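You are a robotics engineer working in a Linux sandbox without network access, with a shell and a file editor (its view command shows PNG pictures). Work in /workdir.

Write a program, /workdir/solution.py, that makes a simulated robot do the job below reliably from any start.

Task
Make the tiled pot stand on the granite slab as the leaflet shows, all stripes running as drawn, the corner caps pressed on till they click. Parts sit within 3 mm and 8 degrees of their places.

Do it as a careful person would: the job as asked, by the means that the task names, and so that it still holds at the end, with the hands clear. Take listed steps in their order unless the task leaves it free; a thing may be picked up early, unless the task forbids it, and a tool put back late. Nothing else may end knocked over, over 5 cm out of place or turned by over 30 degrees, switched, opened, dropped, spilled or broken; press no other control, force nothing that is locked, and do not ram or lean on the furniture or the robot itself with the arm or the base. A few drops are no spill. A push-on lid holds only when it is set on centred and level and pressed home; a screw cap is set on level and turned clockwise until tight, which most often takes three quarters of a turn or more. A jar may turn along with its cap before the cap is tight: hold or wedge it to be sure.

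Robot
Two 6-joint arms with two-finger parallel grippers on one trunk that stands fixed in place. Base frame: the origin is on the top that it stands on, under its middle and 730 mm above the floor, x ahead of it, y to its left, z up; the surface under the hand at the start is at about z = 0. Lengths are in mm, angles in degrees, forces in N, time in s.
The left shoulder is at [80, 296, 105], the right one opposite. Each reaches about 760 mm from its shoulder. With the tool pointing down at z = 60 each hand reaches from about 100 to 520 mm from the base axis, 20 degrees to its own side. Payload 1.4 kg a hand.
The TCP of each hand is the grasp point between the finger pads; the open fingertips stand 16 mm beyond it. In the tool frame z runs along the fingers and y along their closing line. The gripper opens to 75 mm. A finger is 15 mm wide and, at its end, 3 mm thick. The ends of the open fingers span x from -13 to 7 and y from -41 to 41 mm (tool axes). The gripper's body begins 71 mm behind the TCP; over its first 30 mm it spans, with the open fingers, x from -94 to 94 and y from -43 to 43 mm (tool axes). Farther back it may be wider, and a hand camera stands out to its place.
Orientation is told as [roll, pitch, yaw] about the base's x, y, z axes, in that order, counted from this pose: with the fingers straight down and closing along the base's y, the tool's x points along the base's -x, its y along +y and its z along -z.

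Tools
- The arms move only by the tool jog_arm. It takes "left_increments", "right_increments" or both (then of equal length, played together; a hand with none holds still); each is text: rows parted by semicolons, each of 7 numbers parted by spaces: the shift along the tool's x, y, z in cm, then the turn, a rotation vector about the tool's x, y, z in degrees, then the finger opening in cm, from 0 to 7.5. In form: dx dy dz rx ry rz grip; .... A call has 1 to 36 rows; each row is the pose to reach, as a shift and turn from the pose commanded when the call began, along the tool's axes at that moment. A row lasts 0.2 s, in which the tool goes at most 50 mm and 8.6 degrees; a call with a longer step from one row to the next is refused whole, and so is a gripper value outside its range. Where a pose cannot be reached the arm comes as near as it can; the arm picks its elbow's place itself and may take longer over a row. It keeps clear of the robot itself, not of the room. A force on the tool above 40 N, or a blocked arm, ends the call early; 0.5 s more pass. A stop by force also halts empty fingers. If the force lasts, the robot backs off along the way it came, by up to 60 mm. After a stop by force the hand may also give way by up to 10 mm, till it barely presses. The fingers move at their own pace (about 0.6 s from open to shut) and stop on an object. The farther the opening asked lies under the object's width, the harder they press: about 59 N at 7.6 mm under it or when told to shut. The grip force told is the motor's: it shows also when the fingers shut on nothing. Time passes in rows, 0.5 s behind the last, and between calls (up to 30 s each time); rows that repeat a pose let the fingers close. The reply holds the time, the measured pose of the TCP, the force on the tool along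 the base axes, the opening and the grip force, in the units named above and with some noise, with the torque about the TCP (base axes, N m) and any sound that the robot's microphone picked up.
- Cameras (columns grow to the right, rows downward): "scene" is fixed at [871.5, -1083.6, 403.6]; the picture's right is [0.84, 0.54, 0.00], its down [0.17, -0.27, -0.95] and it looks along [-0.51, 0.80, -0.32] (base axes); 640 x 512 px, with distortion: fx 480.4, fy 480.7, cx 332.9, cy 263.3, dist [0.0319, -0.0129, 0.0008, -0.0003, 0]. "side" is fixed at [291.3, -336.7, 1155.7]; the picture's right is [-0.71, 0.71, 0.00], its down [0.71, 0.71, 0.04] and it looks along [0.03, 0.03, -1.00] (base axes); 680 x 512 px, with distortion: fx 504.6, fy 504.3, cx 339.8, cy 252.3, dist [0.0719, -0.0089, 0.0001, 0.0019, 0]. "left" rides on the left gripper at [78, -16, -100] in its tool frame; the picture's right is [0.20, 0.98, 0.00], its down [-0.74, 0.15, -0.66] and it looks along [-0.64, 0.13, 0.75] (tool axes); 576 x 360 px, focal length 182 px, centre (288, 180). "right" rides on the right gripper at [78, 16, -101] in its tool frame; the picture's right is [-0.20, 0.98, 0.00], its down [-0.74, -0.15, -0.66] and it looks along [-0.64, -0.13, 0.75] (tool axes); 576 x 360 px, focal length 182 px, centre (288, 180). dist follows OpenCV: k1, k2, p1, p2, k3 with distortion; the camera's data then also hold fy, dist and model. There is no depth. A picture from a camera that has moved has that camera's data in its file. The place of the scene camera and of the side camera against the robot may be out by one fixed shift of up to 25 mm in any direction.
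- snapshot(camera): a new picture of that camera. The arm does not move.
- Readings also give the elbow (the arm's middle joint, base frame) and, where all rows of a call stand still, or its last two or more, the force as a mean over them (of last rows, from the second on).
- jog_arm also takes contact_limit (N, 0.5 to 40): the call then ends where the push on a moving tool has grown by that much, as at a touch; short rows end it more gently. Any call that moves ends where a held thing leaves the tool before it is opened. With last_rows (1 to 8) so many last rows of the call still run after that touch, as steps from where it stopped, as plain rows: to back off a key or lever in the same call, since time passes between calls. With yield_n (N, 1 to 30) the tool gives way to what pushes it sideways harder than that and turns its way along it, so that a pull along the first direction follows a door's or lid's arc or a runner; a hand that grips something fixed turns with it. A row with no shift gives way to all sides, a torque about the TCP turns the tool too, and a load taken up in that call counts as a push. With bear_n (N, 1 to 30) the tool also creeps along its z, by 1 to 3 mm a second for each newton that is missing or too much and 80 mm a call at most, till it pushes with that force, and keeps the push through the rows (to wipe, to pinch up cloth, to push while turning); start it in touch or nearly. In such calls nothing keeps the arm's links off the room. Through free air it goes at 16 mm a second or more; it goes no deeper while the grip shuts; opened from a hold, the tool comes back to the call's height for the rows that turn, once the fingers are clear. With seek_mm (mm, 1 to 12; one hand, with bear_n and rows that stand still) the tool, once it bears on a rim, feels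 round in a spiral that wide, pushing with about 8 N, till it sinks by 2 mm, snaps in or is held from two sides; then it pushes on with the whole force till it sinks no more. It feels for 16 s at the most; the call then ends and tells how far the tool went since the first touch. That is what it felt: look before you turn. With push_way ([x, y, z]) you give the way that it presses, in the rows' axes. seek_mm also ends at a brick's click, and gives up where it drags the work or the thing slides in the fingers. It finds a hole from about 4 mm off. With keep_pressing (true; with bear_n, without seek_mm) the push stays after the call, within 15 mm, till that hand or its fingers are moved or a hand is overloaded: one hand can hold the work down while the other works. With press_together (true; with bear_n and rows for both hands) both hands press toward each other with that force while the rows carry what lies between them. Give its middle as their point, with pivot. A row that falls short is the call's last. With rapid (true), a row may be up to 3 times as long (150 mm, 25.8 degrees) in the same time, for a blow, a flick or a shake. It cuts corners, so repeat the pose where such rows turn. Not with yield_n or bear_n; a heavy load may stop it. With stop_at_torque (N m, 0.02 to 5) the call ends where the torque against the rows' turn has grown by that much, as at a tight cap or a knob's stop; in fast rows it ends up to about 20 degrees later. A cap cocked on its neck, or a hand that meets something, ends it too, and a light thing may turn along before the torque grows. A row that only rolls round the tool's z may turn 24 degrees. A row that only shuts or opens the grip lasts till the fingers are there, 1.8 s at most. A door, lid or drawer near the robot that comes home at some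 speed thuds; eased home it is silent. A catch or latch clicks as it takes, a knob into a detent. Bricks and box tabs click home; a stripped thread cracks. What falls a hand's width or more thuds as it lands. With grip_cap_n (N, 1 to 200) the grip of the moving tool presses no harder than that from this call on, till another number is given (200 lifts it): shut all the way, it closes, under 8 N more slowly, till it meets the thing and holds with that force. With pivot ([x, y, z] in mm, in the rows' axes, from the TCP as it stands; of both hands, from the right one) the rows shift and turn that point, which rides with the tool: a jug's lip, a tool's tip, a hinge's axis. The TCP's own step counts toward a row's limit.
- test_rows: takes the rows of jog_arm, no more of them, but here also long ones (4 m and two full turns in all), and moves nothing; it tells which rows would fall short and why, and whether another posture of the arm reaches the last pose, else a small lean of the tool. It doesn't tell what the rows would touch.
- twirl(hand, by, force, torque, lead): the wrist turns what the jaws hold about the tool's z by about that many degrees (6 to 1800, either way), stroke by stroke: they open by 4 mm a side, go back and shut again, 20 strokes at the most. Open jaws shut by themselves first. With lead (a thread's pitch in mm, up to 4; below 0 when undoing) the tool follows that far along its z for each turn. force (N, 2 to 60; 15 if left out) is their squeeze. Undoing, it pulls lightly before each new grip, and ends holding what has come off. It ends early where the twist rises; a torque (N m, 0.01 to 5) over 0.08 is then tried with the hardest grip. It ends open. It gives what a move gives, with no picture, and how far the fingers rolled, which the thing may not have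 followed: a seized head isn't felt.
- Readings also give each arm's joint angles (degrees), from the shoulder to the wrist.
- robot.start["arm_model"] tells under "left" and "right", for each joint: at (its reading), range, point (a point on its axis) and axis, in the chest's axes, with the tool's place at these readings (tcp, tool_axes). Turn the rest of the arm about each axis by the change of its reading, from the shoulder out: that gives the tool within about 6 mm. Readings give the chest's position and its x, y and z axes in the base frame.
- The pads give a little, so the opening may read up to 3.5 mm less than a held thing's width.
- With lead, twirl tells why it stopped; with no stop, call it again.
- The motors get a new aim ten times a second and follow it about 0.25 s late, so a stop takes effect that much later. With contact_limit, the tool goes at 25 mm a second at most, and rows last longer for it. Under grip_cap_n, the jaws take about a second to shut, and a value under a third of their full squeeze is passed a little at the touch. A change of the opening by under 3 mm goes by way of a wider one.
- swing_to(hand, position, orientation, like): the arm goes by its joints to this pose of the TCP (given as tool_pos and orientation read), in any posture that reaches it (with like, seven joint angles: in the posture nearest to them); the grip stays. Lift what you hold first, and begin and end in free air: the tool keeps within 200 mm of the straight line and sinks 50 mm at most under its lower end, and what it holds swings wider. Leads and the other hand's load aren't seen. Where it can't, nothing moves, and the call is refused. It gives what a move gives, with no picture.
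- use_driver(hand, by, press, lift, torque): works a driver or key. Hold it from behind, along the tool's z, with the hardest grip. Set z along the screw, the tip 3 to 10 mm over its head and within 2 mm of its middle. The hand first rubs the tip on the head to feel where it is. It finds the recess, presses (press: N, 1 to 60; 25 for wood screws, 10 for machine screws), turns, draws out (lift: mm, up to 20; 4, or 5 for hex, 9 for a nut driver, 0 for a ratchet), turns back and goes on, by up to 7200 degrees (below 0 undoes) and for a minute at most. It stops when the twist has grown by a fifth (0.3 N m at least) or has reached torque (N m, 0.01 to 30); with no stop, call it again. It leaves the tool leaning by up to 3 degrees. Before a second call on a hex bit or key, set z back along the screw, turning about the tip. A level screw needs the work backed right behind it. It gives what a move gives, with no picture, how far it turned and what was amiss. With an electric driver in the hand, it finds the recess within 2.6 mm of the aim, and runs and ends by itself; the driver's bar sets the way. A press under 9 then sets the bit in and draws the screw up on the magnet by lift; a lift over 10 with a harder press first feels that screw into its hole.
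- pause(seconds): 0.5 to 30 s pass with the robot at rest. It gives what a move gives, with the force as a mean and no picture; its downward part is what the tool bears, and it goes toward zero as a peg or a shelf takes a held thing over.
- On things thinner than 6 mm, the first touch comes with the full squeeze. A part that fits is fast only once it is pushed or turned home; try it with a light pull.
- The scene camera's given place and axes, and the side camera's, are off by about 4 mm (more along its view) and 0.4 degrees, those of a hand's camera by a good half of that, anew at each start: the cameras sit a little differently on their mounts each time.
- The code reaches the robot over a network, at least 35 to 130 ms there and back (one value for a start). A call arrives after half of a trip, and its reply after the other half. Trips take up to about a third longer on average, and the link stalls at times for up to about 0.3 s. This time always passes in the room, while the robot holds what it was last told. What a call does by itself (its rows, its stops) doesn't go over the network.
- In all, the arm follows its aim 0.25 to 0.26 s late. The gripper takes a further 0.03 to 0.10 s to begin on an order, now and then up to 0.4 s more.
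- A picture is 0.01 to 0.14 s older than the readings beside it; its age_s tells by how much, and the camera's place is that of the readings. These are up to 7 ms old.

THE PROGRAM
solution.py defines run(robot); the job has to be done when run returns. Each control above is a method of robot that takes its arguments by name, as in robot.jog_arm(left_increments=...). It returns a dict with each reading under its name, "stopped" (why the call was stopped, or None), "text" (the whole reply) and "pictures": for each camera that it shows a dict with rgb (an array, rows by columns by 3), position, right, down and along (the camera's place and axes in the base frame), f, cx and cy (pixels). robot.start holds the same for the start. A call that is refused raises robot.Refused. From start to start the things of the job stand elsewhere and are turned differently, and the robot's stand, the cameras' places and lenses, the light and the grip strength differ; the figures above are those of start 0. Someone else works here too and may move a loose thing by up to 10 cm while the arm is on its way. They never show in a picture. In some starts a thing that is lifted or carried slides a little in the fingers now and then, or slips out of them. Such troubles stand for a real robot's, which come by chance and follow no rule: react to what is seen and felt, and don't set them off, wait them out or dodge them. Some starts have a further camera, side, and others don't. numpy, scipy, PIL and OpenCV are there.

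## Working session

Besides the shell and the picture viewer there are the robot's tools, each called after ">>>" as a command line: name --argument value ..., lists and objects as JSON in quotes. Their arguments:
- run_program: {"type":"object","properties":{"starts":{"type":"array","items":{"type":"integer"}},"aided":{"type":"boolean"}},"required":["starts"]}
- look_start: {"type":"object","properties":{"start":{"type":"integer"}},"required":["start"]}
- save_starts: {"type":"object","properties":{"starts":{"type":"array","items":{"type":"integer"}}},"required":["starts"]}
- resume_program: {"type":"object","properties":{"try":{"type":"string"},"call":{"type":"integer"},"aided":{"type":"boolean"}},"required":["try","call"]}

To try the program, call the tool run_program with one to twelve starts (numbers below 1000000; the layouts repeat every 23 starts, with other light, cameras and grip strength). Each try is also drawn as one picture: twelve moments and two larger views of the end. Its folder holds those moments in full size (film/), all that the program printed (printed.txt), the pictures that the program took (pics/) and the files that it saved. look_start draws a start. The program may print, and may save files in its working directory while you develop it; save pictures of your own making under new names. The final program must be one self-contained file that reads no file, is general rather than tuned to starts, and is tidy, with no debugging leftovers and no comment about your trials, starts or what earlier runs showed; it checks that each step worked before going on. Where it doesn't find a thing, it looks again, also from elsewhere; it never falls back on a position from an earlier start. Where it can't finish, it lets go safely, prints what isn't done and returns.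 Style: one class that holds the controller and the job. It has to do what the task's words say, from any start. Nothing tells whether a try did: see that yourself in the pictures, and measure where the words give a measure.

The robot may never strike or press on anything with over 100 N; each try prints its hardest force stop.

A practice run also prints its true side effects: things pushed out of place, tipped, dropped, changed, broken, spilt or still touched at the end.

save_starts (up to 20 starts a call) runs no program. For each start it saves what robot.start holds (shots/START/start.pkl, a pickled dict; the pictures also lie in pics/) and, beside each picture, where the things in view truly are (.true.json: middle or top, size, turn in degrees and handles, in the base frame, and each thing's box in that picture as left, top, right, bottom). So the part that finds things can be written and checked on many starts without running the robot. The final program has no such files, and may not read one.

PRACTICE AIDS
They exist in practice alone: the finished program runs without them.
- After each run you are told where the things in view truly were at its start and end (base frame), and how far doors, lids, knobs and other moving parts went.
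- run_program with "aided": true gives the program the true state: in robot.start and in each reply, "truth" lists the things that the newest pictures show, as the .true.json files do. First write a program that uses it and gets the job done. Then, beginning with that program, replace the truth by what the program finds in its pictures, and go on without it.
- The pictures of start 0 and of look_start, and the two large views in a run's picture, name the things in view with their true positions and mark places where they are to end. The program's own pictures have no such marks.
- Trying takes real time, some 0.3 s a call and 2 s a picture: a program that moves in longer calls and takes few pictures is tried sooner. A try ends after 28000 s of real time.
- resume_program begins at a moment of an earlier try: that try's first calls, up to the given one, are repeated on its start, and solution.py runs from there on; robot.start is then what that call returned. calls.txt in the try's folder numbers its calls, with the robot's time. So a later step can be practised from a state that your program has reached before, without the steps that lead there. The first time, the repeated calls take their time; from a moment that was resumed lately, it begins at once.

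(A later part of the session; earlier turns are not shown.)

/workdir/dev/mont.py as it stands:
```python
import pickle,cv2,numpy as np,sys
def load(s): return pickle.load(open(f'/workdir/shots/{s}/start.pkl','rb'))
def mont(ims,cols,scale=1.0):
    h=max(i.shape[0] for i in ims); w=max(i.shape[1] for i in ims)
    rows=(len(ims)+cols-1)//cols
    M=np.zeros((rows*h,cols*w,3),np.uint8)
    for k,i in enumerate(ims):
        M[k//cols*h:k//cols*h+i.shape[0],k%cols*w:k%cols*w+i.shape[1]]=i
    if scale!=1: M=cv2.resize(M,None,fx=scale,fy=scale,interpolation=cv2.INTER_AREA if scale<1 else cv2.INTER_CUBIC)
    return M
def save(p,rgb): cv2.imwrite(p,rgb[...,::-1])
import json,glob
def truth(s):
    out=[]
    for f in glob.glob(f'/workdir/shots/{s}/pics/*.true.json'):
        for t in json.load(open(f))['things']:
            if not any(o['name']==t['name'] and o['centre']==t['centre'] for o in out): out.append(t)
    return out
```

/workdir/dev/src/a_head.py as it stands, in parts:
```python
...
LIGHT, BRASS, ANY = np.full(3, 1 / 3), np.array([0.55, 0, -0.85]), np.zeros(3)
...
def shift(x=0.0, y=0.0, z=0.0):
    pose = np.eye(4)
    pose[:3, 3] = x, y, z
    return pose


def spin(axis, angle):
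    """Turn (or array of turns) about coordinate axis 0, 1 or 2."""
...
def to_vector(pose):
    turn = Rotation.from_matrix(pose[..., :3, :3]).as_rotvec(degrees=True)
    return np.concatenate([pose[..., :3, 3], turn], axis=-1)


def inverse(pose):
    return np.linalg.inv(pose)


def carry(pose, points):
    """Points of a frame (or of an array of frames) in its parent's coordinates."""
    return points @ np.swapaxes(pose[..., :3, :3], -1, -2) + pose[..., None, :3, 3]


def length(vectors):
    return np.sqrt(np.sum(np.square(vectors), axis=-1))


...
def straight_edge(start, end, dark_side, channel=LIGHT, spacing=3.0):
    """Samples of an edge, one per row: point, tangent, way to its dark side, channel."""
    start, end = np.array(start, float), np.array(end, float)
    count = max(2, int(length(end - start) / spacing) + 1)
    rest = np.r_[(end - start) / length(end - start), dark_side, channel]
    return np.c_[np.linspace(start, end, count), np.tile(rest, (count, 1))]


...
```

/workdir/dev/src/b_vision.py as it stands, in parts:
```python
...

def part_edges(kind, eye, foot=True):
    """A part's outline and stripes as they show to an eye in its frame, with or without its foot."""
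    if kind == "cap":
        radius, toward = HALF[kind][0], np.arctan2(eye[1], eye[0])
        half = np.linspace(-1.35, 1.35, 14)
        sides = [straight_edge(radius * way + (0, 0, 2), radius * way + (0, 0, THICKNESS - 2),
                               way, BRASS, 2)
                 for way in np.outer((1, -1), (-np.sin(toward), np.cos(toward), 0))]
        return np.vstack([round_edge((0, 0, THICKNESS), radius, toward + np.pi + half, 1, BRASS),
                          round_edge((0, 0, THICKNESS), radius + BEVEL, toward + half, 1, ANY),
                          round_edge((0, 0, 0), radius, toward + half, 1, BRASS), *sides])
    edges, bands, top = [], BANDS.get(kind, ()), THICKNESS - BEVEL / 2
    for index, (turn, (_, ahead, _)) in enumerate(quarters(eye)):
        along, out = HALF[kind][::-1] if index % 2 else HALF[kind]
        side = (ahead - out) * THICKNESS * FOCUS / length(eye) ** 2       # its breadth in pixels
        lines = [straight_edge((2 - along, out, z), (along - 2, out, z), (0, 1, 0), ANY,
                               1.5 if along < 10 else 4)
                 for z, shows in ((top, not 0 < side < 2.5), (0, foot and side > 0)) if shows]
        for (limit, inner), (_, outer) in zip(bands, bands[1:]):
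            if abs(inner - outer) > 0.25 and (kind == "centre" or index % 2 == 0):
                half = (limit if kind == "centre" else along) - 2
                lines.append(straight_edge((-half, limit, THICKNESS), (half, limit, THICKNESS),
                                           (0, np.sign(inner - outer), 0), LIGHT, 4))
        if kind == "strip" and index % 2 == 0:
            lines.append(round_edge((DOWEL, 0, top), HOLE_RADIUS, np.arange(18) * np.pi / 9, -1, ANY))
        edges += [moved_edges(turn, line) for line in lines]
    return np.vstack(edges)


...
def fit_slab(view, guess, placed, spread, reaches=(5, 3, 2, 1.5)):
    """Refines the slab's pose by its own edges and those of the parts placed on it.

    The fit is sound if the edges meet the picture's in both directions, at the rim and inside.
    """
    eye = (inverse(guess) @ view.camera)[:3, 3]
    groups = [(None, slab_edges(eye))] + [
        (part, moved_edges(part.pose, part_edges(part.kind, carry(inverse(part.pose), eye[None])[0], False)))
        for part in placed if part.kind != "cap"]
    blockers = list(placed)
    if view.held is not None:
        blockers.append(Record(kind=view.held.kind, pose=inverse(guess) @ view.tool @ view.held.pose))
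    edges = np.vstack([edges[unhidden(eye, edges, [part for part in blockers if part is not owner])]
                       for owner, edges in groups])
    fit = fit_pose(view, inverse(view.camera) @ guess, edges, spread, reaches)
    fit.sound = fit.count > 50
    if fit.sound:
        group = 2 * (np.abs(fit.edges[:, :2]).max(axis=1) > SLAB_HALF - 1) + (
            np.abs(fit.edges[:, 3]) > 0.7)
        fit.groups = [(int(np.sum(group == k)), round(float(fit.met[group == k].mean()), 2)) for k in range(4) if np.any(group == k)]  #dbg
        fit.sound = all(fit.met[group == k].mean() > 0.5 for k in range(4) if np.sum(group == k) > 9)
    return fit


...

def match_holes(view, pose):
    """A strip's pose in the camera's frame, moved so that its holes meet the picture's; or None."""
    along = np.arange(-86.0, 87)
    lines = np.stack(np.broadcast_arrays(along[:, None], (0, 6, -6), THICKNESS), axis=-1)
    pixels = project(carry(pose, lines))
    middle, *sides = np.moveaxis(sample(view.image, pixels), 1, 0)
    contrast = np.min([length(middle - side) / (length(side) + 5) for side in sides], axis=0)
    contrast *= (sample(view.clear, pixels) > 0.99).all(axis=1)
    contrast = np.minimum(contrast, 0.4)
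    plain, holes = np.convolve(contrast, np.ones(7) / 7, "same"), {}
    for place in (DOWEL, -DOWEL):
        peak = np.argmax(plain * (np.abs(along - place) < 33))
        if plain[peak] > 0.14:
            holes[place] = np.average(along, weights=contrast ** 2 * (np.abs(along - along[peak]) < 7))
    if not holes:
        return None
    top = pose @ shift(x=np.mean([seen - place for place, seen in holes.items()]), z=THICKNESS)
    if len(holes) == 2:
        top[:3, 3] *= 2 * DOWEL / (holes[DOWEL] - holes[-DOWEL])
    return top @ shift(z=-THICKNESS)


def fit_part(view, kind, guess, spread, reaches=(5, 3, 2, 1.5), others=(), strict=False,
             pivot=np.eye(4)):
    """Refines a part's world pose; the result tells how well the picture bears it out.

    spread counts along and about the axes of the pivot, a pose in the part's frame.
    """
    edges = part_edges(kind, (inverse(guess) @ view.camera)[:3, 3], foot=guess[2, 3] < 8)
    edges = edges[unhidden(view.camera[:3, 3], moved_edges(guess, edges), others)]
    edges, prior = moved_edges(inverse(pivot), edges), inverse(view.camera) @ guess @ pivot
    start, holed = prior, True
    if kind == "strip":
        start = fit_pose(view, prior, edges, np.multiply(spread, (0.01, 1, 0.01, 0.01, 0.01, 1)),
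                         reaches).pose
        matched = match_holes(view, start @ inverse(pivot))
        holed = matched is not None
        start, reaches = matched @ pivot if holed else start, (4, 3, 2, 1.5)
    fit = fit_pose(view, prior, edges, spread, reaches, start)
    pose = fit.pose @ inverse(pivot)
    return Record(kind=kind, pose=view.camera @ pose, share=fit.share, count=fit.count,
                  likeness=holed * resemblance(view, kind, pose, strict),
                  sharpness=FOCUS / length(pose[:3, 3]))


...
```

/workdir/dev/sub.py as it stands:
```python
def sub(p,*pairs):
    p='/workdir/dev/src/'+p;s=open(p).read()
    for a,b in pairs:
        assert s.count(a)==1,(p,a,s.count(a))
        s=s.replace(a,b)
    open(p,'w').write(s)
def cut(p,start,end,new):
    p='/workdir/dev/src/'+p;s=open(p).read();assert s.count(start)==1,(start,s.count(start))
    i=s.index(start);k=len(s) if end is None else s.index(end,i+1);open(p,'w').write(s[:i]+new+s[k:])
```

View /workdir/dev/a.png

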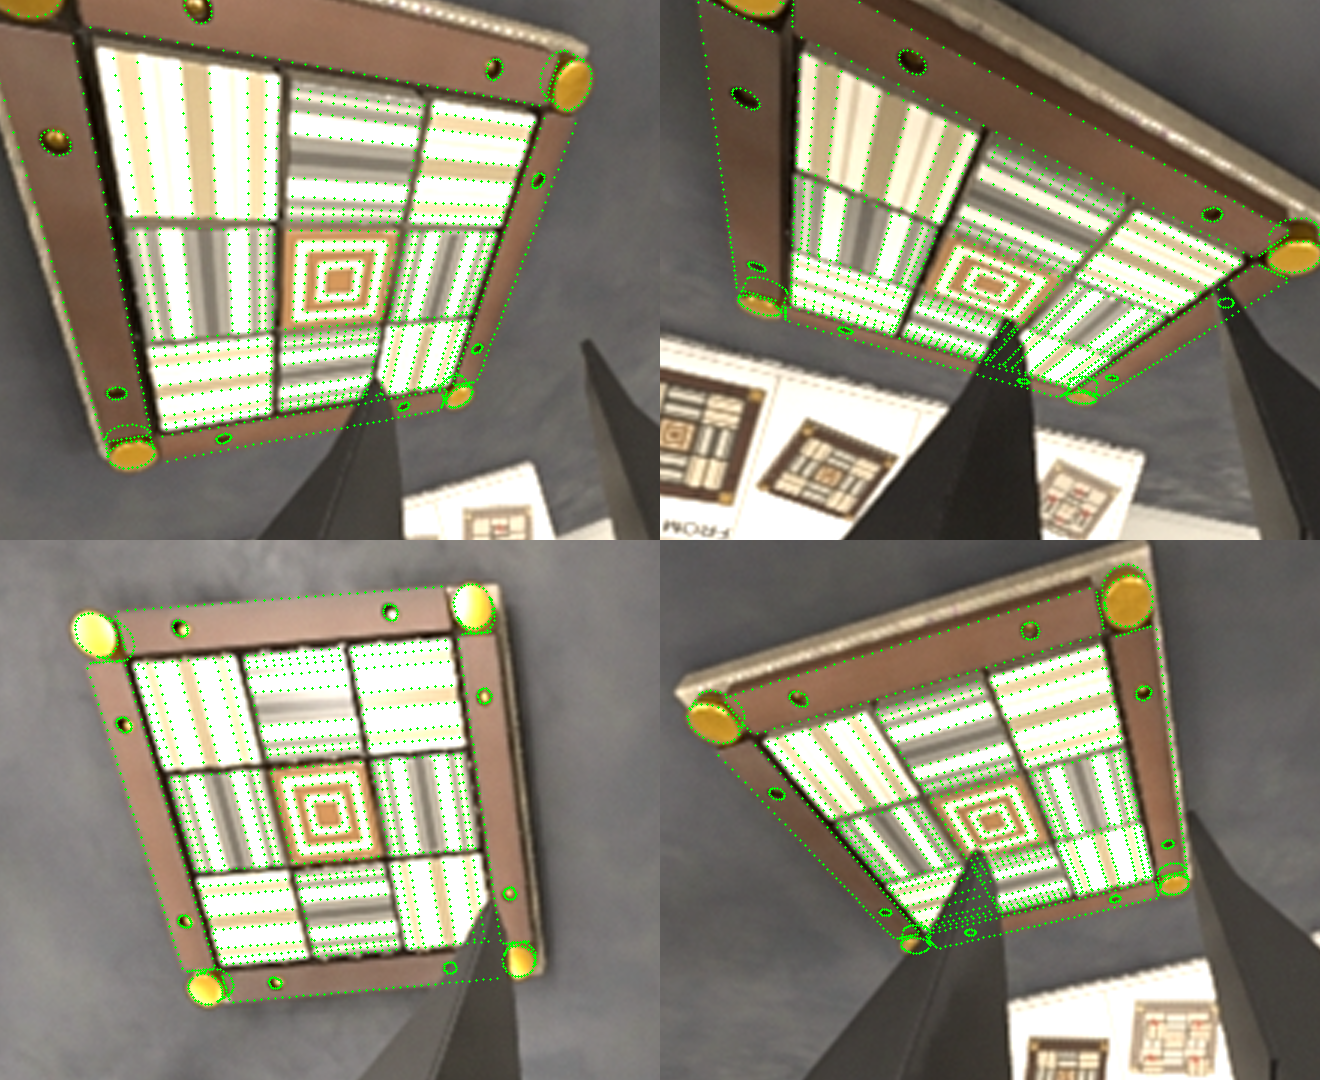

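```bash
cd /workdir/dev; python3 - <<'E'
from sub import *
sub('b_vision.py',
('''def part_edges(kind, eye, foot=True):
    """A part's outline and stripes as they show to an eye in its frame, with or without its foot."""
''','''def part_edges(kind, eye, foot=False, inlaid=False):
    """A part's outline and stripes as they show to an eye in its frame.

    On the table its foot shows too; inlaid, a tile is brighter than the joints round it.
    """
'''),
('''        lines = [straight_edge((2 - along, out, z), (along - 2, out, z), (0, 1, 0), ANY,
                               1.5 if along < 10 else 4)''','''        lines = [straight_edge((2 - along, out, z), (along - 2, out, z), (0, 1, 0),
                               LIGHT if inlaid and bands else ANY, 1.5 if along < 10 else 4)'''),
('part_edges(part.kind, carry(inverse(part.pose), eye[None])[0], False)','part_edges(part.kind, carry(inverse(part.pose), eye[None])[0], inlaid=True)'),
('foot=guess[2, 3] < 8)','guess[2, 3] < 8, bool(others))'),
('def match_holes(view, pose):','def match_holes(view, pose, slack):'),
('(np.abs(along - place) < 33)','(np.abs(along - place) < slack)'),
('match_holes(view, start @ inverse(pivot))','match_holes(view, start @ inverse(pivot), 5 * spread[0])'))
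E
cat > t45.py <<'E'
from off import *
import off; off.debug=lambda *a:0
V=pickle.load(open('insp.pkl','rb'));R={}
for run,i,v,sl,pl in V:
    f=fit_slab(v,sl,pl,(2,2,2,.4,.4,1),(3,2,1.5));sl=v.camera@f.pose
    for p in pl:
        if p.kind=='cap': continue
        oth=[Record(kind=q.kind,pose=sl@q.pose) for q in pl if q is not p];g=sl@p.pose
        if p.kind=='strip':
            f=fit_part(v,'strip',g,(1.5,1.5,.5,.3,.3,.5),(3,2,1.5),oth);o=to_vector(inverse(g)@f.pose)
            R.setdefault('strip',[]).append((length(o[:2]),f.share,f.likeness));continue
        for nm,H in [('ok',np.eye(4))]+[('ride',spin(2,a)@shift(-2.5,0,-2.8)@spin(1,6.6)@spin(2,-a)) for a in (0,90,180,270)]:
            for re_ in ((4,2.5,1.5),(6,4,2.5,1.5)):
                f=fit_part(v,p.kind,g@H,(2,2,2.5,3,3,2),re_,oth);o=to_vector(inverse(g@H)@f.pose)
                R.setdefault((p.kind,nm,re_[0]),[]).append((length(o[:2]),o[2],length(o[3:]),f.share,f.likeness))
for k,r in R.items():
    r=np.array(r);print(k,len(r),*[np.percentile(c,[5,50,95]).round(1) for c in r.T],'' if k=='strip' else ((r[:,0]<1.8)&(r[:,1]<2)&(r[:,2]<3)&(r[:,3]>.5)).mean().round(2))
E
python3 t45.py
```

```text
strip 32 [0.1 0.5 2.4] [0.8 0.9 1. ] [0.3 0.6 1. ] 
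('centre', 'ok', 4) 8 [0.1 0.3 0.4] [-0.2  0.   0.4] [0.3 0.5 0.7] [0.9 0.9 1. ] [0.9 0.9 1. ] 1.0
('centre', 'ok', 6) 8 [0.1 0.3 0.4] [-0.2  0.   0.4] [0.3 0.5 0.7] [0.9 0.9 1. ] [0.9 0.9 1. ] 1.0
('centre', 'ride', 4) 32 [1.  1.8 2.2] [1.1 2.4 3.3] [4.1 5.7 6.5] [0.9 0.9 1. ] [0.9 0.9 0.9] 0.0
('centre', 'ride', 6) 32 [1.  1.8 2.2] [1.1 2.4 3.3] [4.1 5.8 6.4] [0.9 0.9 1. ] [0.9 0.9 0.9] 0.0
('grey', 'ok', 4) 32 [0.1 0.3 0.8] [-0.9 -0.3  0.3] [0.2 0.5 1.6] [0.8 0.9 1. ] [0.9 1.  1. ] 1.0
('grey', 'ok', 6) 32 [0.1 0.3 1.9] [-0.8 -0.3  1.1] [0.2 0.6 6.5] [0.5 0.9 1. ] [0.6 1.  1. ] 0.88
('grey', 'ride', 4) 128 [0.5 1.9 2.7] [-0.6  1.5  3.4] [1.9 5.2 6.4] [0.6 0.9 1. ] [0.5 1.  1. ] 0.04
('grey', 'ride', 6) 128 [0.7 1.9 2.8] [-0.9  1.7  3.4] [2.5 5.3 7.2] [0.6 0.9 1. ] [0.5 1.  1. ] 0.03
('cream', 'ok', 4) 32 [0.1 0.4 0.9] [-0.6 -0.   0.7] [0.2 0.5 0.8] [1. 1. 1.] [0.9 1.  1. ] 1.0
('cream', 'ok', 6) 32 [0.1 0.4 0.9] [-0.6 -0.   0.7] [0.2 0.5 0.8] [1. 1. 1.] [0.9 1.  1. ] 1.0
('cream', 'ride', 4) 128 [1.1 1.9 2.9] [0.3 2.3 3.5] [2.2 5.3 6.7] [0.9 1.  1. ] [0.6 1.  1. ] 0.05
('cream', 'ride', 6) 128 [1.  2.  2.9] [0.2 2.4 3.5] [2.2 5.4 6.8] [0.9 1.  1. ] [0.8 1.  1. ] 0.05
```

```bash
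cd /workdir/dev; wc -l src/*.py harness.py; cat build.sh; cat src/a_head.py
```

```text
  485 src/a_head.py
  357 src/b_vision.py
  201 src/d_motion.py
  274 src/e_look.py
  141 src/f_plan.py
  388 src/g_work.py
   44 harness.py
 1890 total
#!/bin/bash
# build.sh [final] [extra dev file]
cd /workdir/dev
if [ "$1" = final ]; then cat src/*.py | grep -v '#dbg' > ../solution.py
else (cat src/*.py; echo; cat harness.py; [ -n "$1" ] && cat "$1") > ../solution.py; fi
python3 -m py_compile ../solution.py && wc -l ../solution.py
"""Assembles the tiled pot stand: corner caps, edge strips, centre tile, grey tiles, cream tiles.

Lengths are in mm, angles in degrees.  Poses are 4 x 4 matrices; a part's frame lies in the
middle of its underside, with x along its stripes or its length.
"""
import itertools
from contextlib import suppress
from functools import lru_cache
from types import SimpleNamespace as Record

import cv2
import numpy as np
from scipy.spatial.transform import Rotation

cv2.setNumThreads(1)

# ---------------------------------------------------------------------------- the kit
SLAB_HALF, SLAB_BOTTOM, SLAB_TOP, PIN_TOP = 102.0, 3.0, 16.0, 24.0
PITCH, RIDGE, BEVEL = 52.0, 5.6, 0.6
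RIB = ((1.4, 0), (1.4, 2.9), (0, RIDGE))        # half of a rib's section, as (side, height)
BORDER, DOWEL, HOLE_RADIUS = 89.5, 50.0, 3.4
THICKNESS = 11.0
STEPS = ("cap", "strip", "centre", "grey", "cream")
NAMES = {"cap": "corner cap", "strip": "edge strip", "centre": "centre tile",
         "grey": "grey tile", "cream": "cream tile"}
TILES = ("centre", "grey", "cream")
HALF = {"cap": (9.0, 9.0), "strip": (78.0, 9.0), "centre": (24.0, 24.0),
        "grey": (24.0, 24.0), "cream": (24.0, 24.0)}
# One quarter of the pattern as (x, y, direction); the rest follows by quarter turns.
QUARTER = {"cap": (BORDER, BORDER, 0), "strip": (0, BORDER, 0), "centre": (0, 0, 0),
           "grey": (0, PITCH, 0), "cream": (PITCH, PITCH, 0)}
# The tiles' bands from the middle outward, as (outer limit, brightness).
BANDS = {"centre": ((6.6, .45), (9.8, 1), (15.15, .45), (19.45, 1), (24, .45)),
         "grey": ((2.7, .35), (7.65, .5), (14.6, 1), (18.65, .5), (21.1, .8), (24, .5)),
         "cream": ((3.85, .55), (8.9, 1), (11, .8), (14.55, 1), (20.15, .65), (24, 1))}
TABLE_SHADE = 0.3
# Each kind's range of warmth and of brightness against the table.
COLOURS = {"cap": (0.15, 1, 0.6, 9), "strip": (0.05, 0.5, 0.5, 1.6), "centre": (0, 0.5, 1.2, 9),
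           "grey": (-0.12, 0.12, 1.2, 9), "cream": (-0.05, 0.25, 1.4, 9)}
LEAFLET_HALF, LEAFLET_LENGTH, LEAFLET_LEAN, WALL_GAP = 210.0, 297.0, 60.0, 145.0

# ---------------------------------------------------------------------------- the robot
SIDES = {"left": 1, "right": -1}
JOINT_MIN = np.array([-148, -88, 16, -88, 2, -118.0])
JOINT_MAX = np.array([173, 118, 175, 88, 178, 118.0])
FRICTION = np.array([0.25, 0.65, 0.6, 0.55, 0.55, 0.38])     # lag of a sliding joint
# An arm's model: joint offsets, sag, shift and turn of its foot, shift and turn of its camera.
MODEL = np.array([0.0] * 6 + [0, 0.3, 0.6, 0.45, -0.43, 0] + [0, 0, 0, 0, -0.6, 0] + [0] * 6)
MODEL_SPREAD = np.array([1.5, 1.5, 2, 3, 3, 2, 0.01, 0.15, 0.6, 0.3, 0.2, 0.01,
                         12, 8, 5, 0.5, 0.6, 0.3, 0.7, 0.7, 0.7, 0.3, 0.3, 0.3])
FOLDED = np.array([35, -10, 105, 84, 90, 0.0])
OPEN = 75.0
CARRY_HEIGHT = 48.0
PATIENCE = 24                                   # steps without a part put in its place
TILTS = (0, 12, -12, 22, -24, 31, -33, 39, -40, 46)       # of the fingers about their closing line
DEPTH = {"cap": 7.0, "strip": 6.5, "centre": 5.8, "grey": 5.8, "cream": 5.3}     # of the grip
TIP, TIP_BACK, TIP_FRONT = 16.0, -6.0, 4.5     # the corners with which a finger first touches
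FOCUS, MIDDLE, PICTURE = 181.8, np.array([287.5, 179.5]), (360, 576)
# A finger's sections from tip to root as (z, x of its back, x of its front, thickness).
FINGER = ((14, -6.5, 5.7, 2.8), (-13, -27.3, 5.7, 7.7), (-47, -49, 5.7, 22), (-66, -63, 10, 24))
# Balls (x, y, z, radius) that cover upper arm, forearm, wrist and gripper in their frames.
BALLS = tuple(np.array(balls, float) for balls in (
    [(0, 0, z, 48) for z in (0, 66, 132, 198, 264)],
    [(-30, 0, 25, 45)] + [(-60, 0, z, 40) for z in (65, 110, 155, 200)],
    [(0, 0, 0, 44), (0, 0, 74, 42)],
    [(-44, 0, -125, 38), (35, 0, -118, 22), (80, 0, -106, 24)]
    + [(x, y, -84, 26) for x in (-12, -70) for y in (-34, 0, 34)]))
# The left gripper and an arm's foot with the room that the robot keeps round them.
GUARDED = np.array([(-44, 0, -125, 38), (35, -8, -118, 22), (76, -16, -128, 24)]
                   + [(x, y, -77, 26) for x in (-12, -68) for y in (-43, 0, 43)], float)
FOOT = np.array([41, 112, 35.0])
# Balls that cover the mast and the arms' feet.
TRUNK = np.array([(0, 0, 25, 52), (0, 0, 70, 46)] + [(-z / 4, 0, 110 + z, 42) for z in range(0, 500, 40)]
                 + [(60, y, z, 44) for y in (300, -300) for z in (10, 55)], float)

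# Colour channels in which an edge is brighter on a known side.
LIGHT, BRASS, ANY = np.full(3, 1 / 3), np.array([0.55, 0, -0.85]), np.zeros(3)


# ---------------------------------------------------------------------------- geometry
def shift(x=0.0, y=0.0, z=0.0):
    pose = np.eye(4)
    pose[:3, 3] = x, y, z
    return pose


def spin(axis, angle):
    """Turn (or array of turns) about coordinate axis 0, 1 or 2."""
    angle = np.radians(angle)
    pose = np.zeros(np.shape(angle) + (4, 4))
    i, j = (axis + 1) % 3, (axis + 2) % 3
    pose[..., axis, axis] = pose[..., 3, 3] = 1
    pose[..., i, i] = pose[..., j, j] = np.cos(angle)
    pose[..., j, i] = np.sin(angle)
    pose[..., i, j] = -pose[..., j, i]
    return pose


def flat(x, y, yaw, z=0.0):
    return shift(x, y, z) @ spin(2, yaw)


def heading(pose):
    return np.degrees(np.arctan2(pose[..., 1, 0], pose[..., 0, 0]))


def lean(pose):
    return np.degrees(np.arccos(np.clip(pose[2, 2], -1, 1)))


def levelled(pose, z):
    return flat(pose[0, 3], pose[1, 3], heading(pose), z)


def from_vector(vector):
    """Pose from a shift and a rotation vector."""
    pose = shift(*vector[:3])
    pose[:3, :3] = cv2.Rodrigues(np.radians(np.array(vector[3:6], float)))[0]
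    return pose


def to_vector(pose):
    turn = Rotation.from_matrix(pose[..., :3, :3]).as_rotvec(degrees=True)
    return np.concatenate([pose[..., :3, 3], turn], axis=-1)


def inverse(pose):
    return np.linalg.inv(pose)


def carry(pose, points):
    """Points of a frame (or of an array of frames) in its parent's coordinates."""
    return points @ np.swapaxes(pose[..., :3, :3], -1, -2) + pose[..., None, :3, 3]


def length(vectors):
    return np.sqrt(np.sum(np.square(vectors), axis=-1))


def wrap(angle, period=360.0):
    return (angle + period / 2) % period - period / 2


def box_distance(points, pose, half):
    """Signed distance of points from a box that stands on the xy plane of its frame."""
    out = np.abs(carry(inverse(pose), points) - (0, 0, half[2])) - half
    return length(np.maximum(out, 0)) + np.minimum(out.max(axis=-1), 0)


def segment_distance(points, start, end):
    along = end - start
    part = np.clip(np.sum((points - start) * along, -1) / np.sum(along * along, -1), 0, 1)
    return length(points - start - part[..., None] * along)


def leaflet_distance(points, leaflet):
    """Signed distance from the leaning leaflet and the wall behind it.

    The leaflet's frame lies in the middle of its foot, with x toward the wall.
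    """
    x, y, z = np.moveaxis(carry(inverse(leaflet), points), -1, 0)
    slope = np.radians(LEAFLET_LEAN)
    front = z * np.cos(slope) - x * np.sin(slope)
    beside = np.maximum(np.abs(y) - LEAFLET_HALF, z - LEAFLET_LENGTH * np.sin(slope))
    return np.minimum(np.maximum(front, beside), WALL_GAP - x)


def half_size(kind):
    return np.array([*HALF[kind], THICKNESS / 2])


def outline(kind):
    """Points round the underside of a part."""
    x, y = HALF[kind]
    return np.array([(a, b, 0) for a in np.linspace(-x, x, 2 + int(x // 16)) for b in (-y, 0, y)])


def overlap(first, second):
    """Whether two parts claim the same piece of table."""
    return any(box_distance(carry(a.pose, 0.8 * outline(a.kind) + (0, 0, THICKNESS / 2)), b.pose,
                            half_size(b.kind)).min() < 0
               for a, b in ((first, second), (second, first)))


def width(kind):
    return 2 * HALF[kind][1]


# ---------------------------------------------------------------------------- kinematics
def links(side, q):
    """Frames of upper arm, forearm, wrist and tool for joint angles q, from the shoulder."""
    q = np.moveaxis(np.asarray(q, float), -1, 0)
    upper = spin(2, -side * q[0]) @ shift(x=20) @ spin(1, q[1])
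    fore = upper @ shift(z=264) @ spin(1, q[2])
    wrist = fore @ shift(x=-60, z=245) @ spin(1, q[3])
    tool = (wrist @ shift(z=74) @ spin(0, side * (90 - q[4])) @ spin(2, -side * q[5])
            @ shift(x=44, z=166.3))
    return upper, fore, wrist, tool


def to_polar(q):
    """Joint angles with the three pitch joints told as wrist radius, height and pitch."""
    upper, fore = np.radians(q[..., 1]), np.radians(q[..., 1] + q[..., 2])
    polar = np.array(q, float)
    polar[..., 1] = 264 * np.sin(upper) + 245 * np.sin(fore) - 60 * np.cos(fore)
    polar[..., 2] = 264 * np.cos(upper) + 245 * np.cos(fore) + 60 * np.sin(fore)
    polar[..., 3] = q[..., 1:4].sum(axis=-1)
    return polar


def from_polar(polar):
    """The inverse of to_polar; not a number where the wrist is out of reach."""
    radius, height, fore = polar[..., 1], polar[..., 2], np.hypot(60, 245)
    cosine = (radius ** 2 + height ** 2 - 264 ** 2 - fore ** 2) / (2 * 264 * fore)
    bend = np.arccos(np.where(np.abs(cosine) <= 1, cosine, np.nan))
    q = np.array(polar, float)
    q[..., 1] = np.degrees(np.arctan2(radius, height)
                           - np.arctan2(fore * np.sin(bend), 264 + fore * np.cos(bend)))
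    q[..., 2] = np.degrees(bend + np.arctan2(60, 245))
    q[..., 3] = polar[..., 3] - q[..., 1] - q[..., 2]
    return q


def solve_joints(side, tool):
    """Joint angles for a tool pose that is told from the shoulder."""
    hub = (tool @ shift(x=-44, z=-166.3))[..., :3, 3]
    azimuth = np.degrees(np.arctan2(hub[..., 1], hub[..., 0]))
    axes = spin(2, -azimuth) @ tool
    pitch = np.arctan2(axes[..., 0, 2], axes[..., 2, 2]) % (2 * np.pi)
    return from_polar(np.stack([
        -side * azimuth, length(hub[..., :2]) - 20 - 74 * np.sin(pitch),
        hub[..., 2] - 74 * np.cos(pitch), np.degrees(pitch),
        90 + side * np.degrees(np.arcsin(np.clip(axes[..., 1, 2], -1, 1))),
        -side * np.degrees(np.arctan2(axes[..., 1, 0], axes[..., 1, 1]))], axis=-1))


def joint_room(q):
    """Degrees to the nearest joint limit; negative where out of range or reach."""
    return np.nan_to_num(np.minimum(q - JOINT_MIN, JOINT_MAX - q).min(axis=-1), nan=-99)


def joint_errors(q, model):
    """What the joints truly stand beyond their readings: offsets and sag under weight."""
    pitch = np.radians(np.cumsum(q[..., 1:4], axis=-1))
    wrist = np.sin(pitch[..., 2])
    fore = np.sin(pitch[..., 1] - 0.24) + 0.3 * wrist
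    sag = np.stack([0 * wrist, 1.3 * np.sin(pitch[..., 0]) + fore, fore, wrist,
                    np.cos(np.radians(q[..., 4])) * np.cos(pitch[..., 2]), 0 * wrist], axis=-1)
    return model[:6] + model[6:12] * sag


def camera_mount(side):
    axes = np.array([[0.2029 * side, -0.7385, -0.6429], [0.9792, 0.1531 * side, 0.1332 * side],
                     [0.0, -0.6566, 0.7543]])
    mount = shift(78.14, -16.25 * side, -100.66)
    mount[:3, :3] = Rotation.from_matrix(axes).as_matrix()
    return mount


def shoulder(side):
    return shift(60, 300 * side, 105)


def reached(arm, q):
    """Where the links of an arm truly are when its joints read q."""
    return [arm.base @ frame for frame in links(arm.side, q + joint_errors(q, arm.model))]


def tool_pose(arm, q):
    return reached(arm, q)[3]


def joints_for(arm, pose):
    """The readings at which the tool truly has this pose."""
    true = solve_joints(arm.side, inverse(arm.base) @ pose)
    return true - joint_errors(true - joint_errors(true, arm.model), arm.model)


def set_model(arm, model):
    arm.model = model
    arm.base = shoulder(arm.side) @ from_vector(model[12:18])
    arm.mount = shift(z=TIP) @ from_vector(model[18:24]) @ shift(z=-TIP) @ arm.finger_mount


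def lookout_postures():
    """An even spread of postures from which a hand camera overlooks the table."""
    low, high = (-125, 190, 170, 130, 65, -112), (100, 480, 330, 190, 115, 112)
    postures = from_polar(np.random.default_rng(0).uniform(low, high, (5500, 6)))
    tips = shoulder(1) @ links(1, postures)[3] @ shift(z=TIP)
    return postures[(joint_room(postures) > 3) & (tips[:, 2, 3] > 85)]


def finger_corners(opening):
    """Corners in the tool frame, by finger, section and corner."""
    return np.array([[[(x, sign * (opening / 2 + y), z) for x in (back, front) for y in (0, thick)]
                      for z, back, front, thick in FINGER] for sign in (1, -1)])


def arm_balls(arm, q):
    """Centres and radii of the balls that cover an arm but for its fingers."""
    balls = [part.copy() for part in BALLS]
    balls[3][1:3, 1] = -arm.side * np.array([8, 16])
    centres = [carry(frame, part[:, :3]) for frame, part in zip(reached(arm, q), balls)]
    return np.concatenate(centres, axis=-2), np.concatenate(balls)[:, 3]


def guard_room(side, q, opening):
    """How far a hand stays from its own upper arm and from the arms' feet."""
    upper, _, _, tool = links(side, q)
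    tips = finger_corners(opening).reshape(-1, 3)
    centres = carry(tool, np.vstack([GUARDED[:, :3] * (1, side, 1), tips]))
    gaps = [segment_distance(centres, *np.moveaxis(carry(upper, BALLS[0][[0, -1], :3]), -2, 0)[..., None, :]) - 42]
    gaps += [box_distance(centres, shift(0, y, -105), FOOT) for y in (0, -600 * side)]
    return (np.min(gaps, axis=0) - np.r_[GUARDED[:, 3], np.zeros(len(tips))]).min(axis=-1)


def paced(side, path, step, turn):
    """Picks rows from a dense joint path so that the tool starts and stops softly."""
    tools = links(side, path)[3]
    moves = to_vector(inverse(tools[:-1]) @ tools[1:])
    effort = np.maximum(length(moves[:, :3]) / step, length(moves[:, 3:]) / turn) + 1e-9
    effort = np.r_[0, np.cumsum(effort)]
    speed = np.ones(int(effort[-1] + 3))
    speed[[1, -2]], speed[[0, -1]] = 0.7, 0.3
    marks = np.cumsum(speed) / speed.sum() * effort[-1]
    return np.stack([np.interp(marks, effort, joint) for joint in path.T], axis=1)


def between(corners, count=16):
    """A dense path of straight legs through the given corners."""
    legs = [np.linspace(a, b, count, endpoint=False) for a, b in zip(corners, corners[1:])]
    return np.concatenate(legs + [[corners[-1]]])


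def finger_skin(opening):
    """Points that lie densely on the fingers' long edges, in the tool frame."""
    corners = finger_corners(opening)
    edges = [np.linspace(corners[:, k], corners[:, k + 1], 5) for k in range(len(FINGER) - 1)]
    return np.reshape(edges, (-1, 3))


def symmetries(kind):
    """The turns that leave a part looking the same."""
    return spin(2, np.arange(0.0, 360, {"cap": 20, "centre": 90}.get(kind, 180)))


@lru_cache(None)
def grasps(kind):
    """The ways to hold a part: the tool's poses in its frame, and what each one costs."""
    poses, costs = [], []
    yaws = range(0, 360, {"cap": 20, "strip": 180}.get(kind, 90))
    for yaw, tilt, along in itertools.product(yaws, TILTS, (0, 28, -28, 62, -62)):
        if along and kind != "strip":
            continue
        tool = spin(2, yaw) @ spin(1, 180 - tilt)
        anchor = np.clip((TIP_BACK + TIP_FRONT) / 2 + tilt / 7.5, TIP_BACK, TIP_FRONT)
        tips = carry(tool, np.array([(x, 0, TIP) for x in (anchor, TIP_BACK, TIP_FRONT)]))
        height = THICKNESS - DEPTH[kind] - 0.045 * abs(tilt) - tips[:, 2].min()
        poses.append(shift(along - tips[0, 0], -tips[0, 1], height) @ tool)
        costs.append((tilt / 22) ** 2 + (along / 30) ** 2)
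    return np.array(poses), np.array(costs)


@lru_cache(None)
def pokes():
    """The ways to set the shut fingertips on the middle of a part, and what each one costs."""
    ways = list(itertools.product(range(0, 360, 15), (0, 20, -20, 35, -35, 46, -46, 53, -53, 59, -59)))
    poses = [shift(z=THICKNESS + FINGER[0][3] * abs(np.sin(np.radians(tilt))))
             @ spin(2, yaw) @ spin(0, tilt) @ spin(1, 180) @ shift(z=-TIP) for yaw, tilt in ways]
    return np.array(poses), np.array([(tilt / 15) ** 2 for _, tilt in ways])


# ---------------------------------------------------------------------------- pictures
def project(points):
    """Pixels of points in camera coordinates; points behind it land far outside."""
    depth = points[..., 2:]
    return np.where(depth > 5, points[..., :2] / np.maximum(depth, 5) * FOCUS + MIDDLE, -1e3)


def sample(image, pixels):
    pixels = np.clip(pixels, -1e3, 2e3).astype(np.float32)
    grid = pixels.reshape(len(pixels), -1, 2)
    values = cv2.remap(np.asarray(image, np.float32), grid, None, cv2.INTER_LINEAR)
    return values.reshape(pixels.shape[:-1] + image.shape[2:])


def fill_hull(mask, pixels, value):
    hull = cv2.convexHull(np.clip(pixels, -3e3, 3e3).astype(np.float32))
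    cv2.fillConvexPoly(mask, np.round(hull).astype(np.int32), value)


def straight_edge(start, end, dark_side, channel=LIGHT, spacing=3.0):
    """Samples of an edge, one per row: point, tangent, way to its dark side, channel."""
    start, end = np.array(start, float), np.array(end, float)
    count = max(2, int(length(end - start) / spacing) + 1)
    rest = np.r_[(end - start) / length(end - start), dark_side, channel]
    return np.c_[np.linspace(start, end, count), np.tile(rest, (count, 1))]


def round_edge(centre, radius, angles, outward, channel):
    way = np.c_[np.cos(angles), np.sin(angles), 0 * angles]
    return np.c_[centre + radius * way, np.cross((0, 0, 1), way), outward * way,
                 np.tile(channel, (len(angles), 1))]


def moved_edges(pose, edges):
    turn = pose[:3, :3].T
    return np.c_[carry(pose, edges[:, :3]), edges[:, 3:6] @ turn, edges[:, 6:9] @ turn,
                 edges[:, 9:]]


def hidden(eye, points, pose, half):
    """Which points a box hides from the eye."""
    local = inverse(pose @ shift(z=THICKNESS / 2))
    start = carry(local, eye[None])
    ray = carry(local, points) - start
    ray[np.abs(ray) < 1e-9] = 1e-9
    near, far = (-half - start) / ray, (half - start) / ray
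    enter, leave = np.minimum(near, far).max(axis=1), np.maximum(near, far).min(axis=1)
    return (enter < leave) & (enter < 1) & (leave > 0)


def find_edges(view, pose, edges, reach):
    """Looks across each edge sample for the true edge, up to reach pixels away.

    Returns the samples that can be seen, the pixels found, their normals and whether found.
    """
    points = carry(pose, edges[:, :3])
    pixels = project(points)
    seen = sample(view.clear, pixels) > 0.99
    if not seen.any():
        return edges[seen], pixels[seen], pixels[seen], seen[seen]
    edges, points, pixels = edges[seen], points[seen], pixels[seen]
    tangent = project(points + 0.1 * edges[:, 3:6] @ pose[:3, :3].T) - pixels
    tangent /= length(tangent)[:, None] + 1e-12
    normal = tangent[:, ::-1] * (-1, 1)
    dark = project(points + 0.1 * edges[:, 6:9] @ pose[:3, :3].T) - pixels
    normal *= np.where(np.sum(dark * normal, 1) < 0, -1, 1)[:, None]
    offsets = np.arange(-reach - 1, reach + 1.01, 0.5)
    track = pixels[:, None] + normal[:, None] * offsets[:, None]
    tracks = track[:, None] + np.array([-0.8, 0, 0.8])[:, None, None] * tangent[:, None, None]
    profile = sample(view.image, tracks).mean(axis=1)
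    step = profile[:, :-3] - profile[:, 3:]
    offsets = offsets[:-3] + 0.75
    grey = step.mean(axis=2)
    unsigned = np.sqrt(grey ** 2 + 2 * np.sum((step - grey[..., None]) ** 2, axis=2))
    strength = np.where(edges[:, 9:12].any(axis=1)[:, None],
                        np.einsum("nkc,nc->nk", step, edges[:, 9:12]), unsigned)
    peak = (strength[:, 1:-1] >= strength[:, :-2]) & (strength[:, 1:-1] > strength[:, 2:])
    rating = peak * strength[:, 1:-1] / (1 + (offsets[1:-1] / reach) ** 2)
    best, rows = rating.argmax(axis=1) + 1, np.arange(len(edges))
    before, top, after = (strength[rows, best + k] for k in (-1, 0, 1))
    fine = np.clip(0.5 * (after - before) / np.maximum(2 * top - before - after, 1e-6), -1, 1)
    found = (rating.max(axis=1) > 0) & (top > 4)
    return edges, pixels + normal * (offsets[best] + 0.5 * fine)[:, None], normal, found


def fit_pose(view, prior, samples, spread, reaches=(5, 3, 2, 1.5), start=None):
    """Refines a thing's pose in the camera's frame so that its edges meet the picture's.

    spread is how far the pose may change, along and about the thing's own axes.  Blur moves
    all edges alike toward their dark side; that swell is found along with the pose.
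    """
    stiffness = np.diag(1 / np.square(np.r_[spread, 0.1]))
    pose, swell = prior if start is None else start, 0.0
    for reach in reaches:
        edges, pixels, normal, found = find_edges(view, pose, samples, reach)
        if found.sum() < 6:
            return Record(pose=prior, count=0, share=0.0)
        points, pixels, normal = edges[found, :3], pixels[found], normal[found]
        for scale in (reach / 2, reach / 3, reach / 4):
            seen = carry(pose, points)
            miss = np.sum((project(seen) - pixels) * normal, axis=1) + swell
            slope = np.c_[normal, -np.sum(normal * seen[:, :2], 1) / seen[:, 2]]
            slope = slope * FOCUS / seen[:, 2:] @ pose[:3, :3]
            jacobian = np.c_[slope, np.radians(np.cross(points, slope)), np.ones(len(miss))]
            weighted = jacobian.T / (1 + (miss / scale) ** 2) / 0.5 ** 2
            information = weighted @ jacobian + stiffness
            pull = weighted @ miss + stiffness @ np.r_[to_vector(inverse(prior) @ pose), swell]
            change = -np.linalg.solve(information, pull)
            pose, swell = pose @ from_vector(change), swell + change[6]
    found[found] = np.abs(miss) < 0.8
    view.swell = swell  #dbg
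    return Record(pose=pose, count=found.sum(), share=found.mean(), edges=edges, met=found,
                  information=information[:6, :6])
```

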